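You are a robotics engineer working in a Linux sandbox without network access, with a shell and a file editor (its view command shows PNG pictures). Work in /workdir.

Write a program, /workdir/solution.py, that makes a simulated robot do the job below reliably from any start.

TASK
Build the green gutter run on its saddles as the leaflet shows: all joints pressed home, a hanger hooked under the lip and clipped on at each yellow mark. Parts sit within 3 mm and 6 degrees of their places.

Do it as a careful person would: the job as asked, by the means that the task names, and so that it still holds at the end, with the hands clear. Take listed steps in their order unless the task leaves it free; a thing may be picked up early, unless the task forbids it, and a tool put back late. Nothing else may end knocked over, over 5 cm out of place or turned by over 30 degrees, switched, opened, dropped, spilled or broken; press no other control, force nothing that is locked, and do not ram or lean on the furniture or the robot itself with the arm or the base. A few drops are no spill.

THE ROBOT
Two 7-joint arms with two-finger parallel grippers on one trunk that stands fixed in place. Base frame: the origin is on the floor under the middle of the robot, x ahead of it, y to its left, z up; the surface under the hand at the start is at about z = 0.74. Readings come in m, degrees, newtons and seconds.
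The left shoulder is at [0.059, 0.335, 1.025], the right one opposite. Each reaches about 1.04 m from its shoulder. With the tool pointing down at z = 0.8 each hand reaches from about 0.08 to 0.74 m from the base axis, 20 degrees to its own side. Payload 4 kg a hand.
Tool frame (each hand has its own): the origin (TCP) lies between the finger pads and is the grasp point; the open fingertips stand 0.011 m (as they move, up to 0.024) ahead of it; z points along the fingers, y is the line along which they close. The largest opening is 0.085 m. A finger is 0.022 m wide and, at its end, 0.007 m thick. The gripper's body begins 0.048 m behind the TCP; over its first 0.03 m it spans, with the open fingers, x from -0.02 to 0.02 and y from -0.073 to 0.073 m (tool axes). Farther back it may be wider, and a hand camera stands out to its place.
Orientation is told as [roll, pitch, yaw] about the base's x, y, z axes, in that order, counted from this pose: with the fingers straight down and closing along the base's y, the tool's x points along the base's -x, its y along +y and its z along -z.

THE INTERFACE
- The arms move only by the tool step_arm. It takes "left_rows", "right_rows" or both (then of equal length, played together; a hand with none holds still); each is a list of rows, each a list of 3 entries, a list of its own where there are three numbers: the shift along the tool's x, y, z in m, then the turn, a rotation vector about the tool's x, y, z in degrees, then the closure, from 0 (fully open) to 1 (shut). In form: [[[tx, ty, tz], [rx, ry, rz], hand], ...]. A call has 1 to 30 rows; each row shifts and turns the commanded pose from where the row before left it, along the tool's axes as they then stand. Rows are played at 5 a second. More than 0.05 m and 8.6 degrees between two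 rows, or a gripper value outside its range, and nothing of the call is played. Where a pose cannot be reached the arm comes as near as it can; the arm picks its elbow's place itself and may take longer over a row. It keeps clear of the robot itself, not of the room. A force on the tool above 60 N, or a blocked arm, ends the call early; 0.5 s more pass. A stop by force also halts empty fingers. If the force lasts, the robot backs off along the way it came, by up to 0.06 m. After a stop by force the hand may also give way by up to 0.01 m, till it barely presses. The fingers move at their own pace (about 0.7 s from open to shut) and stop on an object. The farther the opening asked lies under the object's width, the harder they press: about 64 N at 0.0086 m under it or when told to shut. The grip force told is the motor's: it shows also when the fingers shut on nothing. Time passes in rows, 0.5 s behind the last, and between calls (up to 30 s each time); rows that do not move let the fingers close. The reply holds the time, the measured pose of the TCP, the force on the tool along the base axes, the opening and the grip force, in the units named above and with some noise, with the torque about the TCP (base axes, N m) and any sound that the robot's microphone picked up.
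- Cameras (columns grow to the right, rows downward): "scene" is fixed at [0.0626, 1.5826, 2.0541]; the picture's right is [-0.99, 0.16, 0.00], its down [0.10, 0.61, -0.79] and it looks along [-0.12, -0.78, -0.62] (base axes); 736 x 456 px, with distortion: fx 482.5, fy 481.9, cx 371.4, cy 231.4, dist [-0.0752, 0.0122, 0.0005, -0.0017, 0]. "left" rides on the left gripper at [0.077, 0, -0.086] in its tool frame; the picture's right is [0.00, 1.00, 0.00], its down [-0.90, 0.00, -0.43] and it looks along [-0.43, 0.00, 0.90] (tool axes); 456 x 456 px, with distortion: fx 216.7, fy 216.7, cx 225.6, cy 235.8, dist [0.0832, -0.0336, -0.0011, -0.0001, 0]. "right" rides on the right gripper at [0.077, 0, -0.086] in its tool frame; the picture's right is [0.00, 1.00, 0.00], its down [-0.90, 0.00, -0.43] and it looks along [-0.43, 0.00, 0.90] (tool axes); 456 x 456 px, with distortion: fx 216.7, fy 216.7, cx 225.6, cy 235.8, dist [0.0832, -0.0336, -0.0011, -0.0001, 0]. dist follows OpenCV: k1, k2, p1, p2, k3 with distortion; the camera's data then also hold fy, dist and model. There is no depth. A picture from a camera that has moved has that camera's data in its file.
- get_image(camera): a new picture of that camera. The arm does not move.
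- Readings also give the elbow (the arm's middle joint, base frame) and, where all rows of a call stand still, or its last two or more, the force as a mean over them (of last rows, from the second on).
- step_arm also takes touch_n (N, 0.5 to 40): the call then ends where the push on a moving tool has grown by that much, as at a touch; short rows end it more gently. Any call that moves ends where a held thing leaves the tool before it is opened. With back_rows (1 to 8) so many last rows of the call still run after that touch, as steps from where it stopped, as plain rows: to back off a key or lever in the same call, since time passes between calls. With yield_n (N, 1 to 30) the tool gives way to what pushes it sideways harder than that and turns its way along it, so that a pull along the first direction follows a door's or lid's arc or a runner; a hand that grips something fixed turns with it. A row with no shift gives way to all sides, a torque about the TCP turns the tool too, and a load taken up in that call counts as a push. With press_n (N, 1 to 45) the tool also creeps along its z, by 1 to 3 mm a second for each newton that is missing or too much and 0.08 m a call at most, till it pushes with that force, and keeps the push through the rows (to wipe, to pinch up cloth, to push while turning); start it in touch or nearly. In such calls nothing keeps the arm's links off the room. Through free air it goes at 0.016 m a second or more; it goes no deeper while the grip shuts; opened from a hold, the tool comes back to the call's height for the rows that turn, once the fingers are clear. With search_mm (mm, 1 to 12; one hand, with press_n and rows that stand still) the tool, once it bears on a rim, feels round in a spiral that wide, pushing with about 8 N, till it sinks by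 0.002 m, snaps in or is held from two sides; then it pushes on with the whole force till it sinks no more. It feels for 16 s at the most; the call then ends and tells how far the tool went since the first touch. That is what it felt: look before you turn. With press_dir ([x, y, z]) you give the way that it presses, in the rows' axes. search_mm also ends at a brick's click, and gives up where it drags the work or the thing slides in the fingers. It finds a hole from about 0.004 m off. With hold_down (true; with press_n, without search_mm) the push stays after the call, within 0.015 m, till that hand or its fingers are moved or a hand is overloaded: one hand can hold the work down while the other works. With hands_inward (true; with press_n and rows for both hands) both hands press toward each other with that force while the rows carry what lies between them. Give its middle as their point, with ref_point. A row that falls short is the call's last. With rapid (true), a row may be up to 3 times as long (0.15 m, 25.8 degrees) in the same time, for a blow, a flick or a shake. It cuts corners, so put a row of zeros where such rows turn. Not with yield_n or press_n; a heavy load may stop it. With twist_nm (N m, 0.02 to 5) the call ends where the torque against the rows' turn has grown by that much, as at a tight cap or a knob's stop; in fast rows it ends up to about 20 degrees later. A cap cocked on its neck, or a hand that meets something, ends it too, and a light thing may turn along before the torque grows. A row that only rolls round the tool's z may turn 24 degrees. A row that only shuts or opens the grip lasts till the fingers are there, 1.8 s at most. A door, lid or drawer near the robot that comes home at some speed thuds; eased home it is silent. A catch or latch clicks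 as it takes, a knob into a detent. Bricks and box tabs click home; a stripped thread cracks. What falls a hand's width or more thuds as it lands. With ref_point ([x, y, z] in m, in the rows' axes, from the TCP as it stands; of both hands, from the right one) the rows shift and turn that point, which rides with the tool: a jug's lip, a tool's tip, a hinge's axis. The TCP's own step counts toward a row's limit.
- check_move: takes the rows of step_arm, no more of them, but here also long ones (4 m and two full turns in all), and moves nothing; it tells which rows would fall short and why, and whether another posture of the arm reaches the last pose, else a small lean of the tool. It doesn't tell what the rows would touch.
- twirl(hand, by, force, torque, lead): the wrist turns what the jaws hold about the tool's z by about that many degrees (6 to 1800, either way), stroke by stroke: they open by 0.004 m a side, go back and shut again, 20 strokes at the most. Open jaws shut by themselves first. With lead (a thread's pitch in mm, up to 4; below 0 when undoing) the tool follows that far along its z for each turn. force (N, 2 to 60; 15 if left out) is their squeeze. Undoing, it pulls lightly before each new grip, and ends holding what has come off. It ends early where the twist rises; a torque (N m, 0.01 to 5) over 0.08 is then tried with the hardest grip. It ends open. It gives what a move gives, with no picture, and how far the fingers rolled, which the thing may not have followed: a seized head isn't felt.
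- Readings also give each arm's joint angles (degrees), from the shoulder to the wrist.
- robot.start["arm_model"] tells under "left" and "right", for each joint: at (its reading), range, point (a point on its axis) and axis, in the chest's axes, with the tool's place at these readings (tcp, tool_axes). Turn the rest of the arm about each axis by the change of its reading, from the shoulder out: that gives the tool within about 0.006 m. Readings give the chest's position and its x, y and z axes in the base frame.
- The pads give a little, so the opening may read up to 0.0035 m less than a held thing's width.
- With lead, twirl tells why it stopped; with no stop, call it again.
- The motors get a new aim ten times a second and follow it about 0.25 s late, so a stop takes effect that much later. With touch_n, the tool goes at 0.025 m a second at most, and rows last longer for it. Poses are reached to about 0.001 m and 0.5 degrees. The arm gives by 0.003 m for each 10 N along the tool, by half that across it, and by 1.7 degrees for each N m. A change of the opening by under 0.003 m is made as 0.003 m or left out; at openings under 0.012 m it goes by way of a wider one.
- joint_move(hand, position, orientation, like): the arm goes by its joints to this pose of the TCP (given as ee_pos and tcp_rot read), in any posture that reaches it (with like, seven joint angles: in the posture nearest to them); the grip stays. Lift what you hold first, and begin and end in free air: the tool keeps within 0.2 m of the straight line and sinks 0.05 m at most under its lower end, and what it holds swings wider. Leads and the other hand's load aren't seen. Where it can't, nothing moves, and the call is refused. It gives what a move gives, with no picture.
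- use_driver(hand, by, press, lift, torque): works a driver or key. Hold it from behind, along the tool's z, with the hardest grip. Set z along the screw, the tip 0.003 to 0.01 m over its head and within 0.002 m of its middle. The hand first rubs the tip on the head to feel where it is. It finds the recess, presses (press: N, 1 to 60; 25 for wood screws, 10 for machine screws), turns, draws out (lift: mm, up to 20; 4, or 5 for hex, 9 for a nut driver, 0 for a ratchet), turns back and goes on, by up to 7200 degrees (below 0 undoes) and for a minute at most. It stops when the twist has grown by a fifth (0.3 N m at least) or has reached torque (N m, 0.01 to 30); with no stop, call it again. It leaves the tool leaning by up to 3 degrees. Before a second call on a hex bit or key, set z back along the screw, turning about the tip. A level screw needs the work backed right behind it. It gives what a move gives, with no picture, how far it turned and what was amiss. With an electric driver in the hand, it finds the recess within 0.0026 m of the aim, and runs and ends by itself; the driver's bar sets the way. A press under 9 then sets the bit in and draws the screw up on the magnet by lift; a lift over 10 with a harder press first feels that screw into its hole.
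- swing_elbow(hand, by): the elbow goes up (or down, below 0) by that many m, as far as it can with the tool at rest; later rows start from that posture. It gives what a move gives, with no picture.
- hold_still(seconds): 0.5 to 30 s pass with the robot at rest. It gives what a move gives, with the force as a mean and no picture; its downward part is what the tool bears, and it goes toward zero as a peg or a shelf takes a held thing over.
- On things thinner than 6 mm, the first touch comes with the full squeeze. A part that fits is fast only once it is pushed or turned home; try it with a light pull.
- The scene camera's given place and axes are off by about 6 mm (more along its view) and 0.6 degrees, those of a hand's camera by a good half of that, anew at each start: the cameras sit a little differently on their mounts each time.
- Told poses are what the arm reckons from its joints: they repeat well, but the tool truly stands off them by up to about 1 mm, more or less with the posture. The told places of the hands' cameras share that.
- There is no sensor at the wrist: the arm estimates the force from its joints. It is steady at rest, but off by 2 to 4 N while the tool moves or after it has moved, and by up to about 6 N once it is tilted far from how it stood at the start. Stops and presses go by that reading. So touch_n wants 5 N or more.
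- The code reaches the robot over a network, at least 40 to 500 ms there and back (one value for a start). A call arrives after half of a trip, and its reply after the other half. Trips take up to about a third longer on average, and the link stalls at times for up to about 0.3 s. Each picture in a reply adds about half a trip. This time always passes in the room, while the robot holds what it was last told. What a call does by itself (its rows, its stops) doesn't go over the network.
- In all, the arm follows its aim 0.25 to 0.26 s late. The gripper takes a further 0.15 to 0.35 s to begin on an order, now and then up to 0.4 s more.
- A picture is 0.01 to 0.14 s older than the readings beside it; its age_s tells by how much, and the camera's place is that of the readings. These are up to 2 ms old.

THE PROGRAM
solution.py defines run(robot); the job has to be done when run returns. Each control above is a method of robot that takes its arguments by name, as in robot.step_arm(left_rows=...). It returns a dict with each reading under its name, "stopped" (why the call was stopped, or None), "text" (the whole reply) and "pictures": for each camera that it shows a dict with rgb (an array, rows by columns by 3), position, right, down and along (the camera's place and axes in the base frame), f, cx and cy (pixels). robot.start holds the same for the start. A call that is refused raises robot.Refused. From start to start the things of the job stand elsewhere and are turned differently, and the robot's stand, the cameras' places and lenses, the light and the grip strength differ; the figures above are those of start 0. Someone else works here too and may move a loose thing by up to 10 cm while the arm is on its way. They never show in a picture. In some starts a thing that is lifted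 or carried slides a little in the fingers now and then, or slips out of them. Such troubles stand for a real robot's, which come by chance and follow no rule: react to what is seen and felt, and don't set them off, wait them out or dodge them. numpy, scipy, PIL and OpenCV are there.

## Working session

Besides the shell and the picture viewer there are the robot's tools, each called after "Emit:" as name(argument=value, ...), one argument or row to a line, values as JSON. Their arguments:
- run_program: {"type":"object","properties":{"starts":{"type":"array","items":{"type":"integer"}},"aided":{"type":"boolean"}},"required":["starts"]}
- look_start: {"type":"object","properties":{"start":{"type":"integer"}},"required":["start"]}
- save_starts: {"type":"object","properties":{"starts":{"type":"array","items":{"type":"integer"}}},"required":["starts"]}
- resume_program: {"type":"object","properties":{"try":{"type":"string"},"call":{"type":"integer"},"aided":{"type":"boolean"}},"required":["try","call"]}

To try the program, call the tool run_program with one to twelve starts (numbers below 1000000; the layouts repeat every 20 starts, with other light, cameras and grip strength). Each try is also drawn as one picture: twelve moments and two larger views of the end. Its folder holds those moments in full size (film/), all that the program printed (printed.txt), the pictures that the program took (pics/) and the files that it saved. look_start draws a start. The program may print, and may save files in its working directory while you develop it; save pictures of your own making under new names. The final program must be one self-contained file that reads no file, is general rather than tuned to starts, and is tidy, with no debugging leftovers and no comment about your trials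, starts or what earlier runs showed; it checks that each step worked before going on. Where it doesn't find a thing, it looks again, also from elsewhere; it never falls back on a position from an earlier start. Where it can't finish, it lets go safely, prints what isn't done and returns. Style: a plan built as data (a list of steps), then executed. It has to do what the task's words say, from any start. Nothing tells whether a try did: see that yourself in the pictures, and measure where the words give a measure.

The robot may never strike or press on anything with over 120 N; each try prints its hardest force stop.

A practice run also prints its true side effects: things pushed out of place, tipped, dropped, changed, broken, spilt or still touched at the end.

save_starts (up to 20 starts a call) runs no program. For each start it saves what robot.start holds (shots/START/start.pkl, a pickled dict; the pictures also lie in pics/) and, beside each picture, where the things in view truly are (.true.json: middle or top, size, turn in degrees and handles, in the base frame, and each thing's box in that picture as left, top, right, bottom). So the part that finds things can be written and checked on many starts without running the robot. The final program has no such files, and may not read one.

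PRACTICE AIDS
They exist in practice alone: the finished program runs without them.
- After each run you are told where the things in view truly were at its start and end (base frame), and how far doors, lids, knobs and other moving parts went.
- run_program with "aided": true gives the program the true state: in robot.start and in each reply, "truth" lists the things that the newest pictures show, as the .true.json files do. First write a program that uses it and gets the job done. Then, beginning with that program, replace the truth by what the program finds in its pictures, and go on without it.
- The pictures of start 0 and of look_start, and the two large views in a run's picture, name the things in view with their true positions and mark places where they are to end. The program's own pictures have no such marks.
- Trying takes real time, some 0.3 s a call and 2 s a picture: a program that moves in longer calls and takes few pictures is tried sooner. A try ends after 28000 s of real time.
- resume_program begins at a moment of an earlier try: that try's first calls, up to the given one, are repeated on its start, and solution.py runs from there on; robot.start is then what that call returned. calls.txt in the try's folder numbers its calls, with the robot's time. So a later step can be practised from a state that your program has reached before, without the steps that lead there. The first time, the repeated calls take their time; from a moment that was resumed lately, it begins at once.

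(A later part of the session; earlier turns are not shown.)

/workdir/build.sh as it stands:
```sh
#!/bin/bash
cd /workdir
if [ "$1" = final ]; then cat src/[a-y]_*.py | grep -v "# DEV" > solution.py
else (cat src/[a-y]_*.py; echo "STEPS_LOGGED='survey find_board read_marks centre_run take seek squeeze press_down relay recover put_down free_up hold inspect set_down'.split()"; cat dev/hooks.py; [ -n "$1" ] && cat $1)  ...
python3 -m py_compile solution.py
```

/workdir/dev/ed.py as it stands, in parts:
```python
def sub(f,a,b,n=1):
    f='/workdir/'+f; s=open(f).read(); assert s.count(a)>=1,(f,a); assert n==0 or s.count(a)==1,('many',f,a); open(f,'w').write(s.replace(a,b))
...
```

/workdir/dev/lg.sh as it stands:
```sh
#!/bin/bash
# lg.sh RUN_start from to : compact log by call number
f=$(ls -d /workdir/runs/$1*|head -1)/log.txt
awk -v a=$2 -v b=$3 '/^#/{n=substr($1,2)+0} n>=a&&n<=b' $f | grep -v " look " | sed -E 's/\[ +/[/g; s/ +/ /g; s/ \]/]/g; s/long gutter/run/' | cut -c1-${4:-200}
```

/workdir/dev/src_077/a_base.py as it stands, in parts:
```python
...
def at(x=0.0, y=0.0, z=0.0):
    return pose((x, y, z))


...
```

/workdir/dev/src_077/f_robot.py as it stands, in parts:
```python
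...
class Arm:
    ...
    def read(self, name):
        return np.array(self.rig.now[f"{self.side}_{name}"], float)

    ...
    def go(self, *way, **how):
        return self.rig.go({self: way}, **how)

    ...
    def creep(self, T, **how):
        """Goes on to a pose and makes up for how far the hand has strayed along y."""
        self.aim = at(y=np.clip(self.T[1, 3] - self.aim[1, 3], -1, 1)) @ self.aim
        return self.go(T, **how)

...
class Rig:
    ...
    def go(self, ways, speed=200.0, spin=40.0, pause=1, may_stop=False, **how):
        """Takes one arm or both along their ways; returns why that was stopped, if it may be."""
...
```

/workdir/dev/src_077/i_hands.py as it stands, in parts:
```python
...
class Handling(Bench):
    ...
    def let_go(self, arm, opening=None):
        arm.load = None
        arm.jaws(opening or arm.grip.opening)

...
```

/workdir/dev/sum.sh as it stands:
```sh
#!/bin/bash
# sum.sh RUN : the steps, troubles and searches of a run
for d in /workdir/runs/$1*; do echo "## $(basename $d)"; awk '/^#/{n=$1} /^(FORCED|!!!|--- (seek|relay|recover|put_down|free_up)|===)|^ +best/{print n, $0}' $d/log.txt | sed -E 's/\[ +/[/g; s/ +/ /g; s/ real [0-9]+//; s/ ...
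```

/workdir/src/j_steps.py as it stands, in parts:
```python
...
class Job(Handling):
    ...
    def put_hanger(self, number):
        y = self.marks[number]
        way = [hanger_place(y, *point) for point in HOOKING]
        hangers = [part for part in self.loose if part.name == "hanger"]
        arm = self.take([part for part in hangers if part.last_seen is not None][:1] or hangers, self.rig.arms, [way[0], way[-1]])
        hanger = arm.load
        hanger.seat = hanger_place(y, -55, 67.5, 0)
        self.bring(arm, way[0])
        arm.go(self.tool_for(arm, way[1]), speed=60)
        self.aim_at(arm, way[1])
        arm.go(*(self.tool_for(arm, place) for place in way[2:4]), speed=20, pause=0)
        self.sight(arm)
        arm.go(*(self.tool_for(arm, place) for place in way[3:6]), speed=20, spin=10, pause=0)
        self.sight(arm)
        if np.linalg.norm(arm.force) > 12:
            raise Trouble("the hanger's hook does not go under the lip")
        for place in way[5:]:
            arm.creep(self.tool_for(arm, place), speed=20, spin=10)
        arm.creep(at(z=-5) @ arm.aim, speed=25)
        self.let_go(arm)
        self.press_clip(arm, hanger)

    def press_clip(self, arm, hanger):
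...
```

```bash
cd /workdir; python3 - <<'E'
exec(open('dev/ed.py').read())
sub('src/j_steps.py',"""        arm.creep(at(z=-5) @ arm.aim, speed=25)
        self.let_go(arm)
""","""        arm.creep(at(z=-5) @ arm.aim, speed=25)
        arm.go(arm.T, speed=40)
        self.let_go(arm)
""")
E
./build.sh
```

```text
(no output)
```

Emit:
run_program(
  starts=[311,313,314,315,316,332],
  aided=true,
)

```text
start 311: the program ran to its end; ended at 633 s after 358 calls; force stops 0; side effects: none; picture: runs/083_start311/film.png
truly, at the start (base frame, m): long green gutter middle [0.52, 0.1, 0.833], turned -90.0 degrees; hidden hanger middle [0.357, 0.09, 0.773], turned -90.0 degrees; hidden hanger middle [0.333, 0.013, 0.773], turned -62.0 degrees; hidden hanger middle [0.357, -0.06, 0.773], turned -90.0 degrees; wire leaf strainer middle [0.284, 0.31, 0.789], turned 24.0 degrees; green slip joiner middle [0.357, -0.156, 0.799], turned 0.0 degrees; short green gutter middle [0.357, -0.33, 0.797], turned 0.0 degrees; green left-hand end cap middle [0.522, 0.368, 0.8], turned -180.0 degrees; green right-hand end cap middle [0.522, -0.365, 0.8], turned 0.0 degrees; drop outlet middle [0.322, 0.199, 0.768], turned 122.0 degrees; clip middle [0.389, 0.042, 0.774], turned to -6.0 degrees (shut -6.0, open 25.0); clip middle [0.42, -0.06, 0.774], turned to -6.0 degrees (shut -6.0, open 25.0); orange crew t-shirt middle [0.783, -0.302, 0.784], its own corners (two of the hem, then the upper outer ends) [[0.877, -0.294, 0.743], [0.773, -0.321, 0.742], [0.864, -0.173, 0.752], [0.852, -0.362, 0.741]], the middle of its top edge [0.673, -0.27, 0.744], 12% lying open; gutter kit board middle [0.45, 0.0, 0.768], turned -90.0 degrees
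truly, at the end (base frame, m): long green gutter middle [0.52, 0.099, 0.833], turned -90.0 degrees; hidden hanger middle [0.523, 0.025, 0.871], turned -90.0 degrees; hidden hanger middle [0.523, 0.213, 0.871], turned -90.0 degrees; hidden hanger middle [0.523, -0.164, 0.87], turned -90.0 degrees; wire leaf strainer middle [0.543, 0.12, 0.81], turned -67.0 degrees; green slip joiner middle [0.52, -0.062, 0.831], turned 0.0 degrees; short green gutter middle [0.52, -0.158, 0.833], turned 0.0 degrees; green left-hand end cap middle [0.52, 0.255, 0.831], turned -180.0 degrees; green right-hand end cap middle [0.52, -0.249, 0.831], turned 0.0 degrees; drop outlet middle [0.542, 0.119, 0.777], turned 102.0 degrees; clip middle [0.587, 0.213, 0.872], turned to -3.9 degrees (shut -6.0, open 25.0); clip middle [0.587, -0.164, 0.871], turned to -1.5 degrees (shut -6.0, open 25.0); clip middle [0.587, 0.025, 0.872], turned to -3.9 degrees (shut -6.0, open 25.0); gutter kit board middle [0.45, 0.0, 0.768], turned -90.0 degrees; gutter leaflet middle [0.806, 0.102, 0.873], turned -85.0 degrees; orange crew t-shirt middle [0.783, -0.302, 0.784], its own corners (two of the hem, then the upper outer ends) [[0.877, -0.294, 0.743], [0.773, -0.321, 0.742], [0.864, -0.173, 0.752], [0.852, -0.362, 0.741]], the middle of its top edge [0.673, -0.27, 0.744], 12% lying open
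truly, parts that move: clip turns from -6 (shut) to 25 (open) degrees: -6 at the start, -6 to -6 on the way, -6 at the end; clip turns from -6 (shut) to 25 (open) degrees: -6 at the start, -6 to -6 on the way, -6 at the end; clip turns from -6 (shut) to 25 (open) degrees: -6 at the start, -6 to -6 on the way, -6 at the end; clip turns from -6 (shut) to 25 (open) degrees: -6 at the start, -6 to 2.2 on the way, -1.5 at the end; clip turns from -6 (shut) to 25 (open) degrees: -6 at the start, -6 to -6 on the way, -6 at the end; clip turns from -6 (shut) to 25 (open) degrees: -1.2 at the start, -1.4 to -1.2 on the way, -1.4 at the end; clip turns from -6 (shut) to 25 (open) degrees: -6 at the start, -6 to -6 on the way, -6 at the end; clip turns from -6 (shut) to 25 (open) degrees: -6 at the start, -6 to -6 on the way, -6 at the end
the gutter run is built

start 313: the program ran to its end; ended at 2444 s after 1215 calls; force stops 1, the hardest at 60 N; side effects: none; picture: runs/083_start313/film.png
truly, at the start (base frame, m): long green gutter middle [0.52, 0.1, 0.833], turned -90.0 degrees; hidden hanger middle [0.357, 0.09, 0.773], turned -90.0 degrees; hidden hanger middle [0.365, 0.031, 0.773], turned -104.0 degrees; hidden hanger middle [0.357, -0.06, 0.773], turned -90.0 degrees; wire leaf strainer middle [0.52, 0.439, 0.789], turned 147.0 degrees; green slip joiner middle [0.357, -0.156, 0.799], turned 0.0 degrees; short green gutter middle [0.357, -0.33, 0.797], turned 0.0 degrees; green left-hand end cap middle [0.522, 0.368, 0.8], turned -180.0 degrees; green right-hand end cap middle [0.522, -0.365, 0.8], turned 0.0 degrees; drop outlet middle [0.393, 0.153, 0.768], turned -84.0 degrees; clip middle [0.42, -0.06, 0.774], turned to -6.0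 degrees (shut -6.0, open 25.0); gutter kit board middle [0.45, 0.0, 0.768], turned -90.0 degrees; gutter leaflet middle [0.849, 0.138, 0.873], turned -105.0 degrees
truly, at the end (base frame, m): long green gutter middle [0.52, 0.098, 0.833], turned -90.0 degrees; hidden hanger middle [0.523, 0.212, 0.871], turned -90.0 degrees; hidden hanger middle [0.523, 0.022, 0.871], turned -90.0 degrees; hidden hanger middle [0.523, -0.167, 0.87], turned -90.0 degrees; wire leaf strainer middle [0.543, 0.117, 0.81], turned 176.0 degrees; green slip joiner middle [0.52, -0.063, 0.831], turned 0.0 degrees; short green gutter middle [0.52, -0.159, 0.833], turned 0.0 degrees; green left-hand end cap middle [0.52, 0.254, 0.831], turned 180.0 degrees; green right-hand end cap middle [0.355, -0.306, 0.759], turned 0.0 degrees; drop outlet middle [0.542, 0.118, 0.777], turned -75.0 degrees; clip middle [0.587, 0.022, 0.872], turned to -3.9 degrees (shut -6.0, open 25.0); gutter kit board middle [0.45, 0.0, 0.768], turned -90.0 degrees; gutter leaflet middle [0.849, 0.138, 0.873], turned -105.0 degrees
truly, parts that move: clip turns from -6 (shut) to 25 (open) degrees: -6 at the start, -6 to 2.2 on the way, -3.9 at the end; clip turns from -6 (shut) to 25 (open) degrees: -6 at the start, -6 to -6 on the way, -6 at the end; clip turns from -6 (shut) to 25 (open) degrees: -6 at the start, -6 to -6 on the way, -6 at the end; clip turns from -6 (shut) to 25 (open) degrees: -6 at the start, -6 to -6 on the way, -6 at the end; clip turns from -6 (shut) to 25 (open) degrees: -6 at the start, -6 to -6 on the way, -6 at the end; clip turns from -6 (shut) to 25 (open) degrees: -1.2 at the start, -1.2 to -1.2 on the way, -1.2 at the end; clip turns from -6 (shut) to 25 (open) degrees: -6 at the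 start, -6 to -6 on the way, -6 at the end; clip turns from -6 (shut) to 25 (open) degrees: -6 at the start, -6 to -6 on the way, -6 at the end
press on the right cap: the right cap catches on the way in
press on the right cap: the right cap catches on the way in
set the run in its place on the saddles: a joint has come apart
press on the right cap: a move was stopped: stopped in row 1 (right hand): the force on the tool passed its limit at 60 N (the readings are from after the stop); the commanded pose is now the measured one
press on the right cap: the right cap cannot be taken
press on the right cap: the right cap cannot be taken
not done: press on the right cap; set the run in its place on the saddles

start 314: the program ran to its end; ended at 709 s after 405 calls; force stops 0; side effects: none; picture: runs/083_start314/film.png
truly, at the start (base frame, m): long green gutter middle [0.57, 0.1, 0.833], turned -90.0 degrees; hidden hanger middle [0.407, 0.09, 0.773], turned -90.0 degrees; hidden hanger middle [0.407, 0.015, 0.773], turned -90.0 degrees; hidden hanger middle [0.407, -0.06, 0.773], turned -90.0 degrees; wire leaf strainer middle [0.336, 0.33, 0.789], turned 131.0 degrees; green slip joiner middle [0.407, -0.156, 0.799], turned 0.0 degrees; short green gutter middle [0.407, -0.33, 0.797], turned 0.0 degrees; green left-hand end cap middle [0.572, 0.368, 0.8], turned -180.0 degrees; green right-hand end cap middle [0.572, -0.365, 0.8], turned 0.0 degrees; drop outlet middle [0.45, 0.236, 0.768], turned -51.0 degrees; gutter kit board middle [0.5, 0.0, 0.768], turned -90.0 degrees
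truly, at the end (base frame, m): long green gutter middle [0.571, 0.1, 0.833], turned -90.0 degrees; hidden hanger middle [0.574, 0.214, 0.871], turned -90.0 degrees; hidden hanger middle [0.574, 0.024, 0.871], turned -90.0 degrees; hidden hanger middle [0.573, -0.165, 0.87], turned -90.0 degrees; wire leaf strainer middle [0.592, 0.119, 0.81], turned -172.0 degrees; green slip joiner middle [0.571, -0.062, 0.831], turned 0.0 degrees; short green gutter middle [0.571, -0.158, 0.833], turned 0.0 degrees; green left-hand end cap middle [0.571, 0.255, 0.831], turned 180.0 degrees; green right-hand end cap middle [0.57, -0.248, 0.831], turned 0.0 degrees; drop outlet middle [0.592, 0.12, 0.777], turned -45.0 degrees; clip middle [0.637, 0.214, 0.872], turned to -3.9 degrees (shut -6.0, open 25.0); clip middle [0.637, -0.165, 0.871], turned to -1.5 degrees (shut -6.0, open 25.0); clip middle [0.637, 0.024, 0.872], turned to -3.9 degrees (shut -6.0, open 25.0); gutter kit board middle [0.5, 0.0, 0.768], turned -90.0 degrees; orange crew t-shirt middle [0.833, -0.302, 0.784], its own corners (two of the hem, then the upper outer ends) [[0.927, -0.294, 0.743], [0.823, -0.321, 0.742], [0.914, -0.173, 0.752], [0.902, -0.362, 0.741]], the middle of its top edge [0.723, -0.27, 0.744], 12% lying open; gutter leaflet middle [0.924, 0.112, 0.873], turned -74.0 degrees
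truly, parts that move: clip turns from -6 (shut) to 25 (open) degrees: -6 at the start, -6 to 2 on the way, -1.5 at the end; clip turns from -6 (shut) to 25 (open) degrees: -6 at the start, -6 to -6 on the way, -6 at the end; clip turns from -6 (shut) to 25 (open) degrees: -6 at the start, -6 to -6 on the way, -6 at the end; clip turns from -6 (shut) to 25 (open) degrees: -6 at the start, -6 to -6 on the way, -6 at the end; clip turns from -6 (shut) to 25 (open) degrees: -6 at the start, -6 to -6 on the way, -6 at the end; clip turns from -6 (shut) to 25 (open) degrees: -1.2 at the start, -1.4 to -1.2 on the way, -1.4 at the end; clip turns from -6 (shut) to 25 (open) degrees: -1.2 at the start, -1.3 to -1.2 on the way, -1.3 at the end; clip turns from -6 (shut) to 25 (open) degrees: -6 at the start, -6 to -6 on the way, -6 at the end
press the outlet into its hole: the outlet does not go in
the gutter run is built

start 315: the program ran to its end; ended at 618 s after 378 calls; force stops 0; side effects: none; picture: runs/083_start315/film.png
truly, at the start (base frame, m): long green gutter middle [0.571, 0.2, 0.833], turned -90.0 degrees; hidden hanger middle [0.407, 0.19, 0.773], turned -90.0 degrees; hidden hanger middle [0.407, 0.115, 0.773], turned -90.0 degrees; hidden hanger middle [0.385, 0.043, 0.773], turned -57.0 degrees; wire leaf strainer middle [0.324, 0.411, 0.789], turned -16.0 degrees; green slip joiner middle [0.407, -0.056, 0.799], turned 0.0 degrees; short green gutter middle [0.407, -0.23, 0.797], turned 0.0 degrees; green left-hand end cap middle [0.572, 0.467, 0.8], turned -180.0 degrees; green right-hand end cap middle [0.572, -0.265, 0.8], turned 0.0 degrees; drop outlet middle [0.37, 0.303, 0.768], turned 36.0 degrees; gutter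 kit board middle [0.5, 0.1, 0.768], turned -90.0 degrees
truly, at the end (base frame, m): long green gutter middle [0.57, 0.198, 0.833], turned -90.0 degrees; hidden hanger middle [0.573, 0.122, 0.871], turned -90.0 degrees; hidden hanger middle [0.573, -0.068, 0.87], turned -90.0 degrees; hidden hanger middle [0.573, 0.314, 0.871], turned -90.0 degrees; wire leaf strainer middle [0.592, 0.217, 0.81], turned 26.0 degrees; green slip joiner middle [0.57, 0.037, 0.831], turned 0.0 degrees; short green gutter middle [0.57, -0.059, 0.833], turned 0.0 degrees; green left-hand end cap middle [0.57, 0.353, 0.831], turned -180.0 degrees; green right-hand end cap middle [0.57, -0.15, 0.831], turned 0.0 degrees; drop outlet middle [0.592, 0.218, 0.777], turned 38.0 degrees; clip middle [0.637, 0.314, 0.872], turned to -3.9 degrees (shut -6.0, open 25.0); clip middle [0.637, -0.068, 0.87], turned to -1.5 degrees (shut -6.0, open 25.0); clip middle [0.637, 0.122, 0.872], turned to -3.9 degrees (shut -6.0, open 25.0); gutter kit board middle [0.5, 0.1, 0.768], turned -90.0 degrees; orange crew t-shirt middle [0.833, -0.203, 0.784], its own corners (two of the hem, then the upper outer ends) [[0.927, -0.195, 0.743], [0.823, -0.222, 0.742], [0.914, -0.074, 0.752], [0.902, -0.262, 0.741]], the middle of its top edge [0.723, -0.171, 0.744], 12% lying open; gutter leaflet middle [0.902, 0.267, 0.873], turned -70.0 degrees
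truly, parts that move: clip turns from -6 (shut) to 25 (open) degrees: -6 at the start, -6 to -6 on the way, -6 at the end; clip turns from -6 (shut) to 25 (open) degrees: -6 at the start, -6 to -6 on the way, -6 at the end; clip turns from -6 (shut) to 25 (open) degrees: -6 at the start, -6 to -6 on the way, -6 at the end; clip turns from -6 (shut) to 25 (open) degrees: -6 at the start, -6 to -6 on the way, -6 at the end; clip turns from -6 (shut) to 25 (open) degrees: -6 at the start, -6 to -6 on the way, -6 at the end; clip turns from -6 (shut) to 25 (open) degrees: -6 at the start, -6 to -6 on the way, -6 at the end; clip turns from -6 (shut) to 25 (open) degrees: -6 at the start, -6 to -6 on the way, -6 at the end; clip turns from -6 (shut) to 25 (open) degrees: -6 at the start, -6 to -6 on the way, -6 at the end
the gutter run is built

start 316: the program ran to its end; ended at 975 s after 489 calls; force stops 0; side effects: none; picture: runs/083_start316/film.png
truly, at the start (base frame, m): long green gutter middle [0.57, 0.1, 0.833], turned -90.0 degrees; hidden hanger middle [0.407, 0.09, 0.773], turned -90.0 degrees; hidden hanger middle [0.407, 0.015, 0.773], turned -90.0 degrees; hidden hanger middle [0.407, -0.06, 0.773], turned -90.0 degrees; wire leaf strainer middle [0.324, 0.147, 0.789], turned 84.0 degrees; green slip joiner middle [0.407, -0.156, 0.799], turned 0.0 degrees; short green gutter middle [0.407, -0.33, 0.797], turned 0.0 degrees; green left-hand end cap middle [0.572, 0.368, 0.8], turned -180.0 degrees; green right-hand end cap middle [0.572, -0.365, 0.8], turned 0.0 degrees; drop outlet middle [0.4, 0.252, 0.768], turned -109.0 degrees; gutter kit board middle [0.5, 0.0, 0.768], turned -90.0 degrees
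truly, at the end (base frame, m): long green gutter middle [0.57, 0.1, 0.833], turned -90.0 degrees; hidden hanger middle [0.572, 0.214, 0.871], turned -90.0 degrees; hidden hanger middle [0.573, 0.022, 0.871], turned -90.0 degrees; hidden hanger middle [0.573, -0.165, 0.87], turned -90.0 degrees; wire leaf strainer middle [0.59, 0.121, 0.81], turned 88.0 degrees; green slip joiner middle [0.57, -0.062, 0.831], turned 0.0 degrees; short green gutter middle [0.57, -0.158, 0.833], turned 0.0 degrees; green left-hand end cap middle [0.569, 0.255, 0.831], turned -180.0 degrees; green right-hand end cap middle [0.57, -0.248, 0.831], turned 0.0 degrees; drop outlet middle [0.591, 0.12, 0.777], turned -104.0 degrees; clip middle [0.637, -0.165, 0.871], turned to -1.6 degrees (shut -6.0, open 25.0); clip middle [0.636, 0.023, 0.872], turned to -3.9 degrees (shut -6.0, open 25.0); gutter kit board middle [0.499, 0.0, 0.768], turned -90.0 degrees; orange crew t-shirt middle [0.833, -0.302, 0.784], its own corners (two of the hem, then the upper outer ends) [[0.927, -0.294, 0.743], [0.823, -0.321, 0.742], [0.914, -0.173, 0.752], [0.902, -0.362, 0.741]], the middle of its top edge [0.723, -0.27, 0.744], 12% lying open; gutter leaflet middle [0.927, 0.15, 0.873], turned -86.0 degrees
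truly, parts that move: clip turns from -6 (shut) to 25 (open) degrees: -6 at the start, -6 to -6 on the way, -6 at the end; clip turns from -6 (shut) to 25 (open) degrees: -6 at the start, -6 to -6 on the way, -6 at the end; clip turns from -6 (shut) to 25 (open) degrees: -6 at the start, -6 to -6 on the way, -6 at the end; clip turns from -6 (shut) to 25 (open) degrees: -6 at the start, -6 to -1.2 on the way, -3.9 at the end; clip turns from -6 (shut) to 25 (open) degrees: -6 at the start, -6 to -6 on the way, -6 at the end; clip turns from -6 (shut) to 25 (open) degrees: -6 at the start, -6 to -6 on the way, -6 at the end; clip turns from -6 (shut) to 25 (open) degrees: -6 at the start, -6 to -6 on the way, -6 at the end; clip turns from -6 (shut) to 25 (open) degrees: -6 at the start, -6 to -6 on the way, -6 at the end
press the joiner onto the long gutter: a joint has come apart
the gutter run is built

start 332: the program ran to its end; ended at 642 s after 370 calls; force stops 0; side effects: none; picture: runs/083_start332/film.png
truly, at the start (base frame, m): long green gutter middle [0.671, 0.05, 0.833], turned -90.0 degrees; hidden hanger middle [0.507, 0.04, 0.773], turned -90.0 degrees; hidden hanger middle [0.507, -0.035, 0.773], turned -90.0 degrees; hidden hanger middle [0.507, -0.11, 0.773], turned -90.0 degrees; wire leaf strainer middle [0.711, 0.392, 0.789], turned -5.0 degrees; green slip joiner middle [0.507, -0.206, 0.799], turned 0.0 degrees; short green gutter middle [0.507, -0.38, 0.797], turned 0.0 degrees; green left-hand end cap middle [0.672, 0.317, 0.8], turned -180.0 degrees; green right-hand end cap middle [0.672, -0.415, 0.8], turned 0.0 degrees; drop outlet middle [0.497, 0.11, 0.768], turned 126.0 degrees; gutter kit board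 middle [0.6, -0.05, 0.768], turned -90.0 degrees
truly, at the end (base frame, m): long green gutter middle [0.671, 0.05, 0.833], turned -90.0 degrees; hidden hanger middle [0.675, 0.164, 0.871], turned -90.0 degrees; hidden hanger middle [0.674, -0.024, 0.871], turned -90.0 degrees; hidden hanger middle [0.673, -0.215, 0.87], turned -90.0 degrees; wire leaf strainer middle [0.694, 0.071, 0.81], turned 15.0 degrees; green slip joiner middle [0.671, -0.111, 0.831], turned 0.0 degrees; short green gutter middle [0.671, -0.207, 0.833], turned 0.0 degrees; green left-hand end cap middle [0.672, 0.206, 0.831], turned 180.0 degrees; green right-hand end cap middle [0.67, -0.297, 0.831], turned 0.0 degrees; drop outlet middle [0.693, 0.07, 0.777], turned 121.0 degrees; clip middle [0.737, -0.215, 0.871], turned to -1.5 degrees (shut -6.0, open 25.0); clip middle [0.738, -0.024, 0.872], turned to -3.9 degrees (shut -6.0, open 25.0); gutter kit board middle [0.6, -0.05, 0.768], turned -90.0 degrees; gutter leaflet middle [0.939, 0.117, 0.873], turned -95.0 degrees; orange crew t-shirt middle [0.933, -0.353, 0.784], its own corners (two of the hem, then the upper outer ends) [[1.027, -0.345, 0.743], [0.923, -0.372, 0.742], [1.014, -0.224, 0.752], [1.002, -0.412, 0.741]], the middle of its top edge [0.823, -0.321, 0.744], 12% lying open
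truly, parts that move: clip turns from -6 (shut) to 25 (open) degrees: -6 at the start, -6 to -6 on the way, -6 at the end; clip turns from -6 (shut) to 25 (open) degrees: -6 at the start, -6 to -6 on the way, -6 at the end; clip turns from -6 (shut) to 25 (open) degrees: -6 at the start, -6 to -6 on the way, -6 at the end; clip turns from -6 (shut) to 25 (open) degrees: -6 at the start, -6 to 1.1 on the way, -3.9 at the end; clip turns from -6 (shut) to 25 (open) degrees: -6 at the start, -6 to -6 on the way, -6 at the end; clip turns from -6 (shut) to 25 (open) degrees: -6 at the start, -6 to -6 on the way, -6 at the end; clip turns from -6 (shut) to 25 (open) degrees: -6 at the start, -6 to -6 on the way, -6 at the end; clip turns from -6 (shut) to 25 (open) degrees: -6 at the start, -6 to -6 on the way, -6 at the end
the gutter run is built
```

```bash
cd /workdir; dev/sum.sh 083_start313 110 | head -70
```

```text
## 083_start313
 === find the board and the parts (state 0)
#5 best 0.57  long gutter [521.2 100.3 832.7] [-0.7 -0.1 -0.4] err[1.2 0.3 -0.3] y-90.0 t0
#23 best 0.46  joiner [-163.7 -255.4 10.2] [0.2 -0.1 0.1] err[-0.7 0.6 -0.8] y0.0 t90
#23 best 0.73  short gutter [-163.2 -429.7 7.8] [0.1 0.4 -0.2] err[-0.2 0.3 -1.2] y0.0 t90
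#23 best 0.65  hanger [-161.7 -10.3 -16.8] [-0.1 0.1 -0.3] err[1.3 -0.3 -1.8] y-90.0 t1
#23 best 0.65  hanger [-153.5 -68.9 -16.7] [-0.1 0. -14.5] err[1.5 0.1 -1.7] y-104.0 t1
#23 best 0.55  hanger [-162.3 -159.4 -16.8] [-0.1 -0.1 -0.1] err[0.7 0.6 -1.8] y-90.0 t1
#23 best 0.75  outlet [-126.6 52.4 -20.4] [0. -0. 174.6] err[0.4 -0.6 -0.4] y-84.0 t0
#23 best 0.65  strainer [0.9 339.3 0.8] [-0. 0. -89.] err[0.9 0.3 -0.2] y147.0 t0
#23 === press the joiner onto the long gutter (state 23)
#27 --- seek ['joiner']
#35 best 0.70  joiner [-120.9 -288.2 10.2] [0. -0.1 -1.6] err[0.1 -0.2 -0.8] y-1.0 t90
#66 === press the short gutter into the joiner (state 66)
#105 === find the yellow marks (state 105)
#107 === hook and clip on hanger 1 (state 107)
#140 === hook and clip on hanger 2 (state 140)
#177 === hook and clip on hanger 3 (state 177)
#217 === press the outlet into its hole (state 217)
#254 === set the strainer into the outlet (state 254)
#280 === press on the left cap (state 280)
#310 === press on the right cap (state 310)
#345 !!! put_cap Trouble the right cap catches on the way in
#345 --- recover []
#351 --- put_down ['right']
#363 === press on the right cap (state 363)
#363 --- seek ['right cap']
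#405 !!! put_cap Trouble the right cap catches on the way in
#405 --- recover []
#411 --- put_down ['right']
#449 === press on the right cap (state 449)
#449 --- seek ['right cap']
#488 === set the run in its place on the saddles (state 488)
#508 !!! hold Trouble a joint has come apart
#508 !!! centre_run Trouble a joint has come apart
#508 --- recover []
#527 === press on the right cap (state 527)
#527 --- seek ['right cap']
#535 --- free_up ['right cap']
#535 --- relay ['right cap']
#554 --- seek ['right cap']
#563 --- free_up ['right cap']
#563 --- relay ['right cap']
#581 --- seek ['right cap']
#590 --- free_up ['right cap']
#590 --- relay ['right cap']
#608 --- seek ['right cap']
#617 --- free_up ['right cap']
#617 --- relay ['right cap']
#628 !!! set_down Trouble a move was stopped: stopped in row 1 (right hand): the force on the tool passed its 
#628 !!! relay Trouble a move was stopped: stopped in row 1 (right hand): the force on the tool passed its lim
#628 !!! free_up Trouble a move was stopped: stopped in row 1 (right hand): the force on the tool passed its l
#628 !!! take Trouble a move was stopped: stopped in row 1 (right hand): the force on the tool passed its limi
#628 !!! put_cap Trouble a move was stopped: stopped in row 1 (right hand): the force on the tool passed its l
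#628 --- recover []
#638 === press on the right cap (state 638)
#638 --- free_up ['right cap']
#638 --- relay ['right cap']
#657 --- seek ['right cap']
#668 --- free_up ['right cap']
#668 --- relay ['right cap']
#686 --- seek ['right cap']
#695 --- free_up ['right cap']
#695 --- relay ['right cap']
#714 --- seek ['right cap']
#723 --- free_up ['right cap']
#723 --- relay ['right cap']
#741 --- seek ['right cap']
#752 --- free_up ['right cap']
#752 --- relay ['right cap']
```

```bash
cd /workdir; dev/lg.sh 083_start313 310 346 175
```

```text
#310 [548] L[20.6 163.8 137.6][0.2 -0. 179.8] F[0 0 -1] w14.9 d0.8 R[8.5 -373.8 137.8][1. -0.3 90.6] F[-1 -1 -1] w85.1 d0.8 
=== press on the right cap (state 310)
--- put_cap ['right cap'] real 1020
--- take [] real 1020
#311 [553] R[-46.2 -516.3 98.1][30. 0.3 180.] F[-1 -1 1] w85.1 d0.6 
 fit 0.66 n87 right cap [2.2 -463.8 10.1] [-1.1 -0.2 0.4] moved[0.4 1.3 0.] err[0.2 1.2 -1.9] y0.0 t90
#313 [555] R[18.3 -468.1 80.8][-1. -0.2 180.3] F[0 -1 3] w85.1 d0.8 
#314 [557] R[18.3 -468.3 81.1][-1. -0.2 180.2] F[0 -1 3] w20.1 d0.4 
#315 [558] R[19.4 -469.6 77.8][-1. -0.2 180.2] F[-2 -1 2] w20.1 d1.4 
#316 [559] R[18.6 -468.2 76.6][-1. -0.2 180.2] F[-1 -1 2] w20.1 d0.8 
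#317 [562] R[18.3 -468.8 34.5][-1. -0.2 180.7] F[0 0 2] w20.1 d1.2 
#318 [563] R[18.5 -469.9 35.2][-1.3 -0.1 180.3] F[-1 -2 1] w2.3 d0.9 
#319 [568] R[15.4 -396.5 64.2][-0. 0.1 180.] F[-1 -3 0] w2.3 d1.1 
#320 [570] L[20.5 163.4 137.7][0.2 -0. 179.8] F[1 0 0] w85.1 d0.4 
#321 [574] L[-33.1 -267.8 196.5][-37.7 0. 180.1] F[2 0 1] w85.1 d2.2 
 fit 0.69 n185 run [1.9 0.9 43.8] [0. 0. -0.1] moved[0.3 -0.5 0.] err[-0.1 -1.1 -1.2] y-90.0 t0
 best 0.68 n97 [0.68] right cap [0. -390.5 42.7] [-0. -1.6 0.] moved[1. -0. 3.5] err[1. -0.5 0.7] y0.0 t90
--- hold ['left'] real 1052
#323 [578] L[16.1 162.4 120.9][-0.2 0. 180.] F[0 -2 1] w85.1 d1.3 
 fit 0.26 n279 run [2.2 0.4 43.8] [0. 0. -0.1] moved[0.2 -0.5 -0.] err[0.2 -1.6 -1.2] y-90.0 t0
#325 [580] L[16.1 162.3 121.2][-0.2 0. 180.] F[0 -2 1] w20.5 d0.3 
#326 [581] L[16.5 162.6 125.6][-0.2 0. 180.] F[1 -2 0] w20.5 d0.7 
#327 [582] L[16.5 161.9 124.6][0.3 -0.1 179.5] F[2 0 -1] w20.5 d0.5 
#328 [585] L[16.7 161.5 77.][0.3 -0.1 179.5] F[1 -1 -1] w20.5 d0.6 
#329 [586] L[16.9 161.8 77.2][0.2 -0.2 179.7] F[1 0 -1] w2.3 d0.5 
#330 [588] R[15.7 -374.2 60.4][-0.2 1.6 180.] F[1 -1 -2] w2.3 d1.0 
#331 [589] R[17. -373.3 61.][0.4 2. 180.1] F[-1 -1 -1] w2.3 d0.9 
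#332 [591] R[17.7 -359.3 61.3][-0.8 1.9 178.8] F[-1 -10 0] w2.6 d5.9 
#333 [593] R[17. -373.4 61.][0.1 2. 179.9] F[-2 2 2] w2.3 d0.8 
#334 [595] R[19.6 -358. 61.5][-0. 2. 180.9] F[1 -10 2] w2.6 d4.6 
#335 [597] R[18.4 -373.7 60.6][0.1 2. 179.9] F[0 2 2] w2.3 d0.5 
#336 [600] R[15.4 -359.4 60.4][-0.3 1.9 178.7] F[-1 -11 1] w2.6 d5.9 
#337 [602] R[14.7 -373.3 61.2][0.1 2. 179.9] F[-1 2 0] w2.3 d0.8 
#338 [604] R[17.4 -358.6 62.8][-0.5 1.4 179.8] F[1 -7 0] w2.3 d5.1 
#339 [606] R[16.7 -373.8 62.9][0.1 2. 179.9] F[1 2 0] w2.3 d0.3 
#340 [609] R[18.9 -358. 62.9][0.1 2. 180.9] F[1 -9 1] w2.6 d4.4 
#341 [611] R[18.9 -373.3 63.3][0.1 2. 179.9] F[-1 1 1] w2.3 d0.9 
#342 [614] R[15.6 -359.6 62.4][-0.3 1.9 178.8] F[-1 -9 1] w2.6 d6.2 
#343 [615] R[14.2 -373.6 62.6][0.1 2. 179.9] F[-1 3 1] w2.3 d0.6 
#344 [618] R[17.2 -358.1 58.8][-0.4 1.5 179.8] F[-1 -9 3] w2.3 d4.6 
#345 [620] R[16.5 -373.9 58.4][0.1 2. 179.9] F[-3 2 2] w2.3 d0.6 
!!! put_cap Trouble the right cap catches on the way in
--- recover [] real 1176
#346 [621] L[16.3 161.8 76.9][0.2 -0.1 179.7] F[0 -1 2] w18.2 d0.3 
```

```bash
cd /workdir; for d in runs/083_* runs/078_* runs/077_*; do echo $d $(grep -E "^ +best.* cap" $d/log.txt | sed -E 's/\[ +/[/g; s/ +/ /g; s/ best ([0-9.]+) n[0-9]+ \[[^]]*\] (left|right) cap \[[^]]*\] /\1 /; s/ y-?[0-9.]+ t[0-9]+/ |/' | head -3 | tr '\n' ' '); done | cut -c1-300; dev/lg.sh 083_start313 376 405 150 | grep -v "^ fit"; cat dev/lib.py
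```

```text
runs/083_start311 0.81 [-0.5 -0.2 -0.1] moved[-0.5 0. -0.1] err[-0.2 0. -0.4] | 0.77 [0.1 0.2 -0.2] moved[0.5 -0. 3.1] err[0.6 0.1 0.5] |
runs/083_start313 0.77 [-0.1 -0.5 -0.2] moved[0.4 0. -0.4] err[0.3 0.7 -1.6] | 0.68 [-0. -1.6 0. ] moved[1. -0. 3.5] err[1. -0.5 0.7] | 0.59 [0.6 0. -0.1] err[-0.5 -0.4 -1.8] |
runs/083_start314 0.77 [0.2 -0.5 -0.2] moved[-0.5 0. -2. ] err[0.1 0.4 -3.4] | 0.80 [0.1 0.1 -0.1] moved[1.7 -0. 0.5] err[0.1 -1. -0.9] |
runs/083_start315 0.80 [0.4 -0.5 -0.2] moved[2.3 -0. -1.6] err[1.6 -1.1 -1.6] | 0.79 [-0. -0.4 0.1] moved[-1.8 -0. 0. ] err[-0.4 -0.3 -1.1] |
runs/083_start316 0.73 [0. -0.1 -0.2] moved[1.2 0. -1.9] err[1.6 0.2 -2.6] | 0.81 [0.3 -0.1 -0.1] moved[0.5 -0. 0.8] err[0.6 -0.6 -0.8] |
runs/083_start332 0.77 [-0.2 -0.2 -0.1] moved[-0.1 -0. -1. ] err[1.3 0.4 -2.1] | 0.79 [-0.1 -0.8 0.4] moved[1. -0. 0.9] err[1.6 0.2 -0.9] |
runs/078_start302 0.79 [0.2 -0.8 -0.2] moved[0.3 0. 0.7] err[0.2 -0.2 0. ] | 0.76 [-0.1 -0.8 -0.1] moved[0.2 -0. 0.6] err[0.8 1. -0.9] |
runs/078_start304 0.80 [-0.2 -0.2 0.1] moved[1.3 0. -0.1] err[1. 0.4 0.4] | 0.70 [-0.3 -1. -0.1] moved[-0.4 -0. 1.1] err[0.5 0.2 0.3] |
runs/078_start305 0.80 [0.3 -0.4 0.4] moved[-0.7 0. -1.3] err[-0.8 -0.3 -2.1] | 0.80 [-0.1 -0.1 -0.1] moved[1. -0. 1.6] err[-0. 0.5 0. ] |
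runs/078_start306
runs/078_start307 0.79 [-0.3 -0.2 -0.5] moved[1.5 0. -1.3] err[0.8 0.6 -1.9] | 0.78 [-0. -0.2 -0.1] moved[-1.3 -0.1 17.4] err[0.4 -0.1 -2.7] | 0.78 [-0. -0.5 -0.6] moved[-0.7 -0. -0.1] err[0.6 -0.5 -1.6] |
runs/078_start308 0.78 [0.1 -0. -0.1] moved[-0.3 -0. -2.2] err[0.2 0.2 -2.3] | 0.78 [0.3 -0.2 -0.1] moved[1.1 -0. -0.3] err[1.4 -0.2 -1.2] |
runs/078_start309 0.82 [-0.2 -0.4 -0.1] moved[1.3 0. -0.6] err[1.2 0.3 -1.5] | 0.80 [-0.2 -0.4 -0.2] moved[-0.3 -0. 0.9] err[0.8 0.2 -0.4] |
runs/078_start310 0.80 [-0.1 -0.3 -0.2] moved[1.3 0. 0.3] err[1.8 0.2 -1. ] | 0.75 [-0.3 0.1 -0. ] moved[-1. 0. -0.4] err[0.2 -0.7 -1.8] |
runs/078_start311
runs/078_start312 0.81 [0.3 -0.6 0.1] moved[-1.6 -0. -1.9] err[-0.7 -0.6 -3.6] | 0.79 [-0. -0.5 0.1] moved[1.4 -0. 3.7] err[0.4 0.4 0.4] |
runs/077_start17 0.80 [0. -0.2 0.1] moved[0.1 0. -0.1] err[0.1 0.7 -1.5] | 0.75 [0.2 -0.4 0.1] moved[0.2 0. 0.2] err[0.2 0.1 -1.9] |
runs/077_start200 0.80 [0.2 -0.7 -0.2] moved[-0.6 0. 0.5] err[-0. -0.3 -1.5] | 0.78 [-0. 0.4 0.2] moved[-0.5 -0. 1.9] err[-0.9 0.3 -0. ] |
runs/077_start301 0.74 [0. -0.5 0.1] moved[2.8 0. 0.3] err[1.4 -0.1 -1.4] | 0.67 [-0. -1. 0.] moved[-1.2 -0. -0.1] err[-0.4 -0.3 -1.6] |
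runs/077_start303 0.79 [-0.2 0.7 -0. ] moved[-1.1 0. -2.3] err[0. 0.3 -3.6] | 0.76 [0.1 -0.6 0.1] moved[2.5 0. 1.3] err[1. -0.6 -1.2] |
#376 [687] R[18.4 -473. 77.][0.7 0.1 180.3] F[-1 1 1] w20.1 d1.0 
#377 [688] R[17.2 -472.9 77.5][0.7 0. 180.3] F[2 1 2] w20.1 d0.5 
#378 [690] R[16.9 -472.9 35.3][0.7 0.1 180.3] F[-1 -1 3] w20.1 d0.6 
#379 [692] R[17. -472.9 35.5][0.7 0. 180.3] F[-1 -1 3] w2.3 d0.6 
#380 [697] R[16.7 -391.7 65.3][0. -0.2 180.2] F[0 -1 0] w2.3 d1.0 
#381 [700] L[-33.5 -262.1 198.][-37.9 0. 180.1] F[0 2 2] w85.1 d0.4 
 best 0.68 n96 [0.68] right cap [1.8 -386. 42.4] [-0. -2.1 0.2] moved[1.5 -0. 2.4] err[0.8 0. 1.4] y0.0 t90
--- hold ['left'] real 1280
#383 [704] L[16.4 166.4 121.7][-0.2 0.1 179.9] F[-2 0 1] w85.1 d0.8 
#385 [706] L[16.6 166.4 122.1][-0.2 0. 179.9] F[-2 0 1] w20.1 d0.4 
#386 [707] L[16.4 166.3 125.2][0.3 -0.1 180.4] F[-1 0 2] w20.1 d0.7 
#387 [708] L[15.4 165.7 125.][-0.2 0. 179.9] F[-1 -1 1] w20.1 d0.6 
#388 [711] L[15.4 165.5 76.3][-0.2 0.1 179.9] F[-1 -1 2] w20.1 d1.1 
#389 [712] L[15.5 165.8 76.4][-0.1 0.1 180.] F[-2 0 2] w2.3 d0.8 
#390 [714] R[16.8 -370. 62.4][-0.3 1.6 180.1] F[-1 0 1] w2.3 d0.6 
#391 [715] R[17.9 -370.4 62.1][0.3 2. 180.1] F[-1 0 2] w2.3 d0.7 
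#392 [717] R[18. -356.1 62.4][-0.5 1.9 179.] F[3 -9 1] w2.6 d6.6 
#393 [718] R[17.6 -370.6 62.4][0.3 2. 180.1] F[2 2 -2] w2.3 d0.6 
#394 [721] R[19.8 -354.3 62.5][-0.2 1.5 180.2] F[1 -8 -1] w2.3 d4.8 
#395 [723] R[19.1 -369.9 62.3][0.3 2. 180.1] F[1 1 -2] w2.3 d0.4 
#396 [726] R[15.7 -356.5 62.4][-0.1 1.9 179.] F[1 -10 0] w2.6 d7.0 
#397 [727] R[15.2 -370.3 61.9][0.3 2. 180.1] F[2 0 -1] w2.3 d0.7 
#398 [730] R[18. -356.1 64.1][-0.6 1.9 179.] F[2 -10 -1] w2.6 d6.6 
#399 [732] R[17.2 -370.1 64.5][0.3 1.9 180.1] F[4 2 0] w2.3 d0.3 
#400 [735] R[19. -354.6 64.5][0.3 2.1 181.2] F[-1 -8 -1] w2.6 d5.1 
#401 [736] R[19.5 -370.4 65.][0.3 2. 180.1] F[2 0 -1] w2.3 d0.6 
#402 [739] R[16.1 -355.9 64.4][-0.2 1.9 178.9] F[2 -9 0] w2.6 d6.4 
#403 [741] R[15.5 -370. 65.][0.3 2. 180.1] F[2 2 -1] w2.3 d0.5 
#404 [744] R[17.9 -354.7 60.4][-0.2 1.4 180.1] F[0 -9 0] w2.3 d5.2 
#405 [746] R[17.1 -370. 61.1][0.3 2. 180.1] F[3 0 0] w2.3 d0.7 
!!! put_cap Trouble the right cap catches on the way in
--- recover [] real 1400
import glob,pickle,time,sys,os
os.chdir('/workdir')
for _f in sorted(glob.glob('/workdir/src/[a-y]_*.py')): exec(compile(open(_f).read(),_f,'exec'),globals())
np.set_printoptions(suppress=True,precision=2,linewidth=170)
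def truth(T,name): return [t for t in T if name in t['name']]
def tile(ims,cols,out='/workdir/pics/m.png'):
    h=max(i.shape[0] for i in ims);w=max(i.shape[1] for i in ims);rows=(len(ims)+cols-1)//cols
    M=np.zeros((h*rows,w*cols,3),np.uint8)
    for k,i in enumerate(ims): M[k//cols*h:k//cols*h+i.shape[0],k%cols*w:k%cols*w+i.shape[1]]=i
    cv2.imwrite(out,M)
import functools
hand_shape=functools.lru_cache(None)(hand_shape)
def shapes(): return dict(long=gutter_shape(LONG,HOLE),short=gutter_shape(SHORT),joiner=joiner_shape(),lcap=cap_shape(-1),rcap=cap_shape(1),hanger=hanger_shape(),outlet=outlet_shape(),strainer=strainer_shape(),board=board_shape())
def true_things(T,S):
    out=[]
    for t in T:
        n=t['name']; c=np.array(t['centre'])*1000; yaw=t.get('yaw',0)
        if 'long' in n: out.append(Thing('long',S['long'],pose(c)@turn('z',yaw+90)@at(0,0,-45)))
        elif 'short' in n: out.append(Thing('short',S['short'],pose(c)@turn('z',yaw)@at(0,0,-45)))
        elif 'joiner' in n: out.append(Thing('joiner',S['joiner'],pose(c)@turn('z',yaw)@at(0,0,-43)))
        elif 'left-hand' in n: out.append(Thing('lcap',S['lcap'],pose(c)@at(0,7,-43)))
        elif 'right-hand' in n: out.append(Thing('rcap',S['rcap'],pose(c)@at(0,-7,-43)))
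        elif 'hanger' in n: out.append(Thing('hanger',S['hanger'],pose(c)@turn('z',yaw+90)@at(0,0,-21)))
        elif 'outlet' in n: out.append(Thing('outlet',S['outlet'],pose(c)@at(0,0,-16.5)))
        elif 'strainer' in n: out.append(Thing('strainer',S['strainer'],pose(c)@at(0,0,-37.5)))
    return out
def handthings(hands): return [Thing('hand',hand_shape(round(w)),pose(p,R)) for p,R,w in hands]
def load_survey(f,S):
    d=pickle.load(open(f,'rb')); G=d['G']; cf=f.replace('.pkl','_cal.pkl')
    cams=pickle.load(open(cf,'rb')) if os.path.exists(cf) else {}
    views=[]; out={}
    for side in ('left','right'):
        cam=Camera(); vs=[View(v['pic'],cam,handthings(v['hands'])) for v in d['views'] if v['side']==side]
        if side in cams: cam.error,z=cams[side]
        else:
            xs,ys=np.meshgrid(np.arange(-245,105.),np.arange(-545,345.),indexing='ij'); grid=np.stack([xs+G[0],ys+G[1],0*xs],-1)
            z=calibrate(cam,vs[1:],grid,752.)
        out[side]=(cam.error,z); cam.level=z
        for i,v in enumerate(vs): v.side=side; v.tag=f'{side[0]}{i}'
        views+=vs
    pickle.dump(out,open(cf,'wb'))
    T=list(d['start'])
    for v in d['views']:
        for t in v['truth'] or []:
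            if not any(t['name']==u['name'] and t['centre']==u['centre'] for u in T): T.append(t)
    th=true_things(T,S); th.append(Thing('board',S['board'],at(round(G[0]/10)*10,G[1],788)))
    return views,th,G
PAL=np.array([(60,140,200),(0,160,0),(130,110,110),(255,200,200),(255,0,255),(255,255,255),(0,0,0),(0,255,255),(0,0,160),(70,70,70)],np.uint8)
def render(view,things,step=1):
    u,v=np.meshgrid(np.arange(0,456,step),np.arange(0,456,step)); rays=view.rays(np.stack([u,v],-1))*100
    st=np.concatenate([cast(view.T[:3,3],r,things+view.near)[0] for r in np.array_split(rays,20)])
    return st.reshape(u.shape)
def overlay(view,things,s=2,box=None,match=False,only=None,gain=1.0,edges=()):
    x0,y0,x1,y1=box or (0,0,456,456)
    im=cv2.resize((255*(view.rgb[y0:y1,x0:x1,::-1]/255)**(1/gain)).astype(np.uint8),None,fx=s,fy=s,interpolation=cv2.INTER_CUBIC)
    def dot(uv,c,r=1):
        for p in uv: cv2.circle(im,tuple(np.round(((p-(x0,y0)+0.5)*s-0.5)*8).astype(int)),int(r*8),c,-1,cv2.LINE_AA,3)
    for t in things:
        if only and t.name not in only: continue
        o=Outline(view,t,[x for x in things if x is not t])
        if not len(o.points): continue
        p=view.pixels(o.points)
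        if match:
            uv,c=o.match(np.eye(4),2); ok=(c>0.4)&(np.linalg.norm(uv-p,axis=1)<1); dot(p[ok],(0,255,255),0.6); dot(p[~ok],(0,0,255),0.6)
        else: dot(p,(0,0,255),0.6)
    for t in edges: dot(view.pixels(apply(t.T,t.shape.edge)).clip(-50,500),(255,255,0),0.5)
    cv2.putText(im,getattr(view,'tag',''),(4,16),0,0.55,(0,255,255),1)
    return im
def load_close(f,views,side=None):
    d=pickle.load(open(f,'rb')); p=np.array(d['pic']['position'])*1000
    r=d.get('read',{})
    if side is None:
        side=min(('left','right'),key=lambda s:np.linalg.norm(np.array(r[s+'_ee_pos'])*1000-p)) if 'left_ee_pos' in r else None
    v=View(d['pic'],next(v.camera for v in views if v.side==(side or 'left'))); v.side=side; v.tag=f.split('/')[-1][:-4]; v.truth=d.get('truth')
    E=np.eye(4); E[:3,:3]=np.array([[0,1,0],[-0.9026,0,-0.4305],[-0.4305,0,0.9026]]).T; E[:3,3]=(77,0,-86)
    v.tool=v.told@inv(E); v.near=[Thing('hand',hand_shape(85),v.tool)]
    return v
def around(view,t,pad=12):
    uv=view.pixels(apply(t.T,t.shape.cloud)); a=(uv.min(0)-pad).clip(0,456).astype(int); b=(uv.max(0)+pad).clip(0,456).astype(int); return (a[0],a[1],b[0],b[1])
def zoom(view,th,t,size=600,**k):
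    b=around(view,t); s=size/max(b[2]-b[0],b[3]-b[1]); return overlay(view,th,s,b,**k)
SIDE4=dict(h_s0='left',h_s1='left',h_top='left',j_top='right',j_y90='right',j_y90b='right',l_end='right',l_end2='left',l_top='left',lc_top='left',o_s1='left',o_s2='left',rc_in='right',rc_in2='right',rc_out='right',rc_top='right',s_end0='right',s_end1='right',sad_top='right',w_s='left',w_top='left')

# ---- v-files of runs
_SH={}
def SH():
    if not _SH:
        s=shapes(); _SH.update({'board':s['board'],'long gutter':s['long'],'short gutter':s['short'],'joiner':s['joiner'],'hanger':s['hanger'],'outlet':s['outlet'],'strainer':s['strainer'],'left cap':s['lcap'],'right cap':s['rcap']})
    return _SH
def loadv(run,n):
    f=glob.glob(f'/workdir/runs/{run}*/v{n:03d}.pkl')[0]; d=pickle.load(open(f,'rb')); pic=dict(d['pic']); pic['rgb']=cv2.imdecode(pic['rgb'],1)
    cam=Camera(); cam.error=d['error']; cam.wood=d['wood']
    v=View(pic,cam,[Thing('hand',hand_shape(round(w)),T) for T,w in d['hands']]); v.side=d['side']; v.tag=f'{run}.{n}'; v.truth=d['truth']
    k=0 if v.side=='left' else 1; v.tool=d['hands'][k][0]; v.width=d['hands'][k][1]
    th=[Thing(nm,SH()[nm],T) for nm,T in d['things']]; v.load=None if d['load'][k] is None else th[d['load'][k]]; v.run=[th[i] for i in d['run']]
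    return v,th
def tr(v,t):
    N={'long gutter':'long','short gutter':'short','left cap':'left-hand','right cap':'right-hand'}
    c=[u for u in v.truth or [] if N.get(t.name,t.name) in u['name']]
    return min(c,key=lambda u:np.linalg.norm(np.array(u['centre'])*1000-t.middle)) if c else None
```

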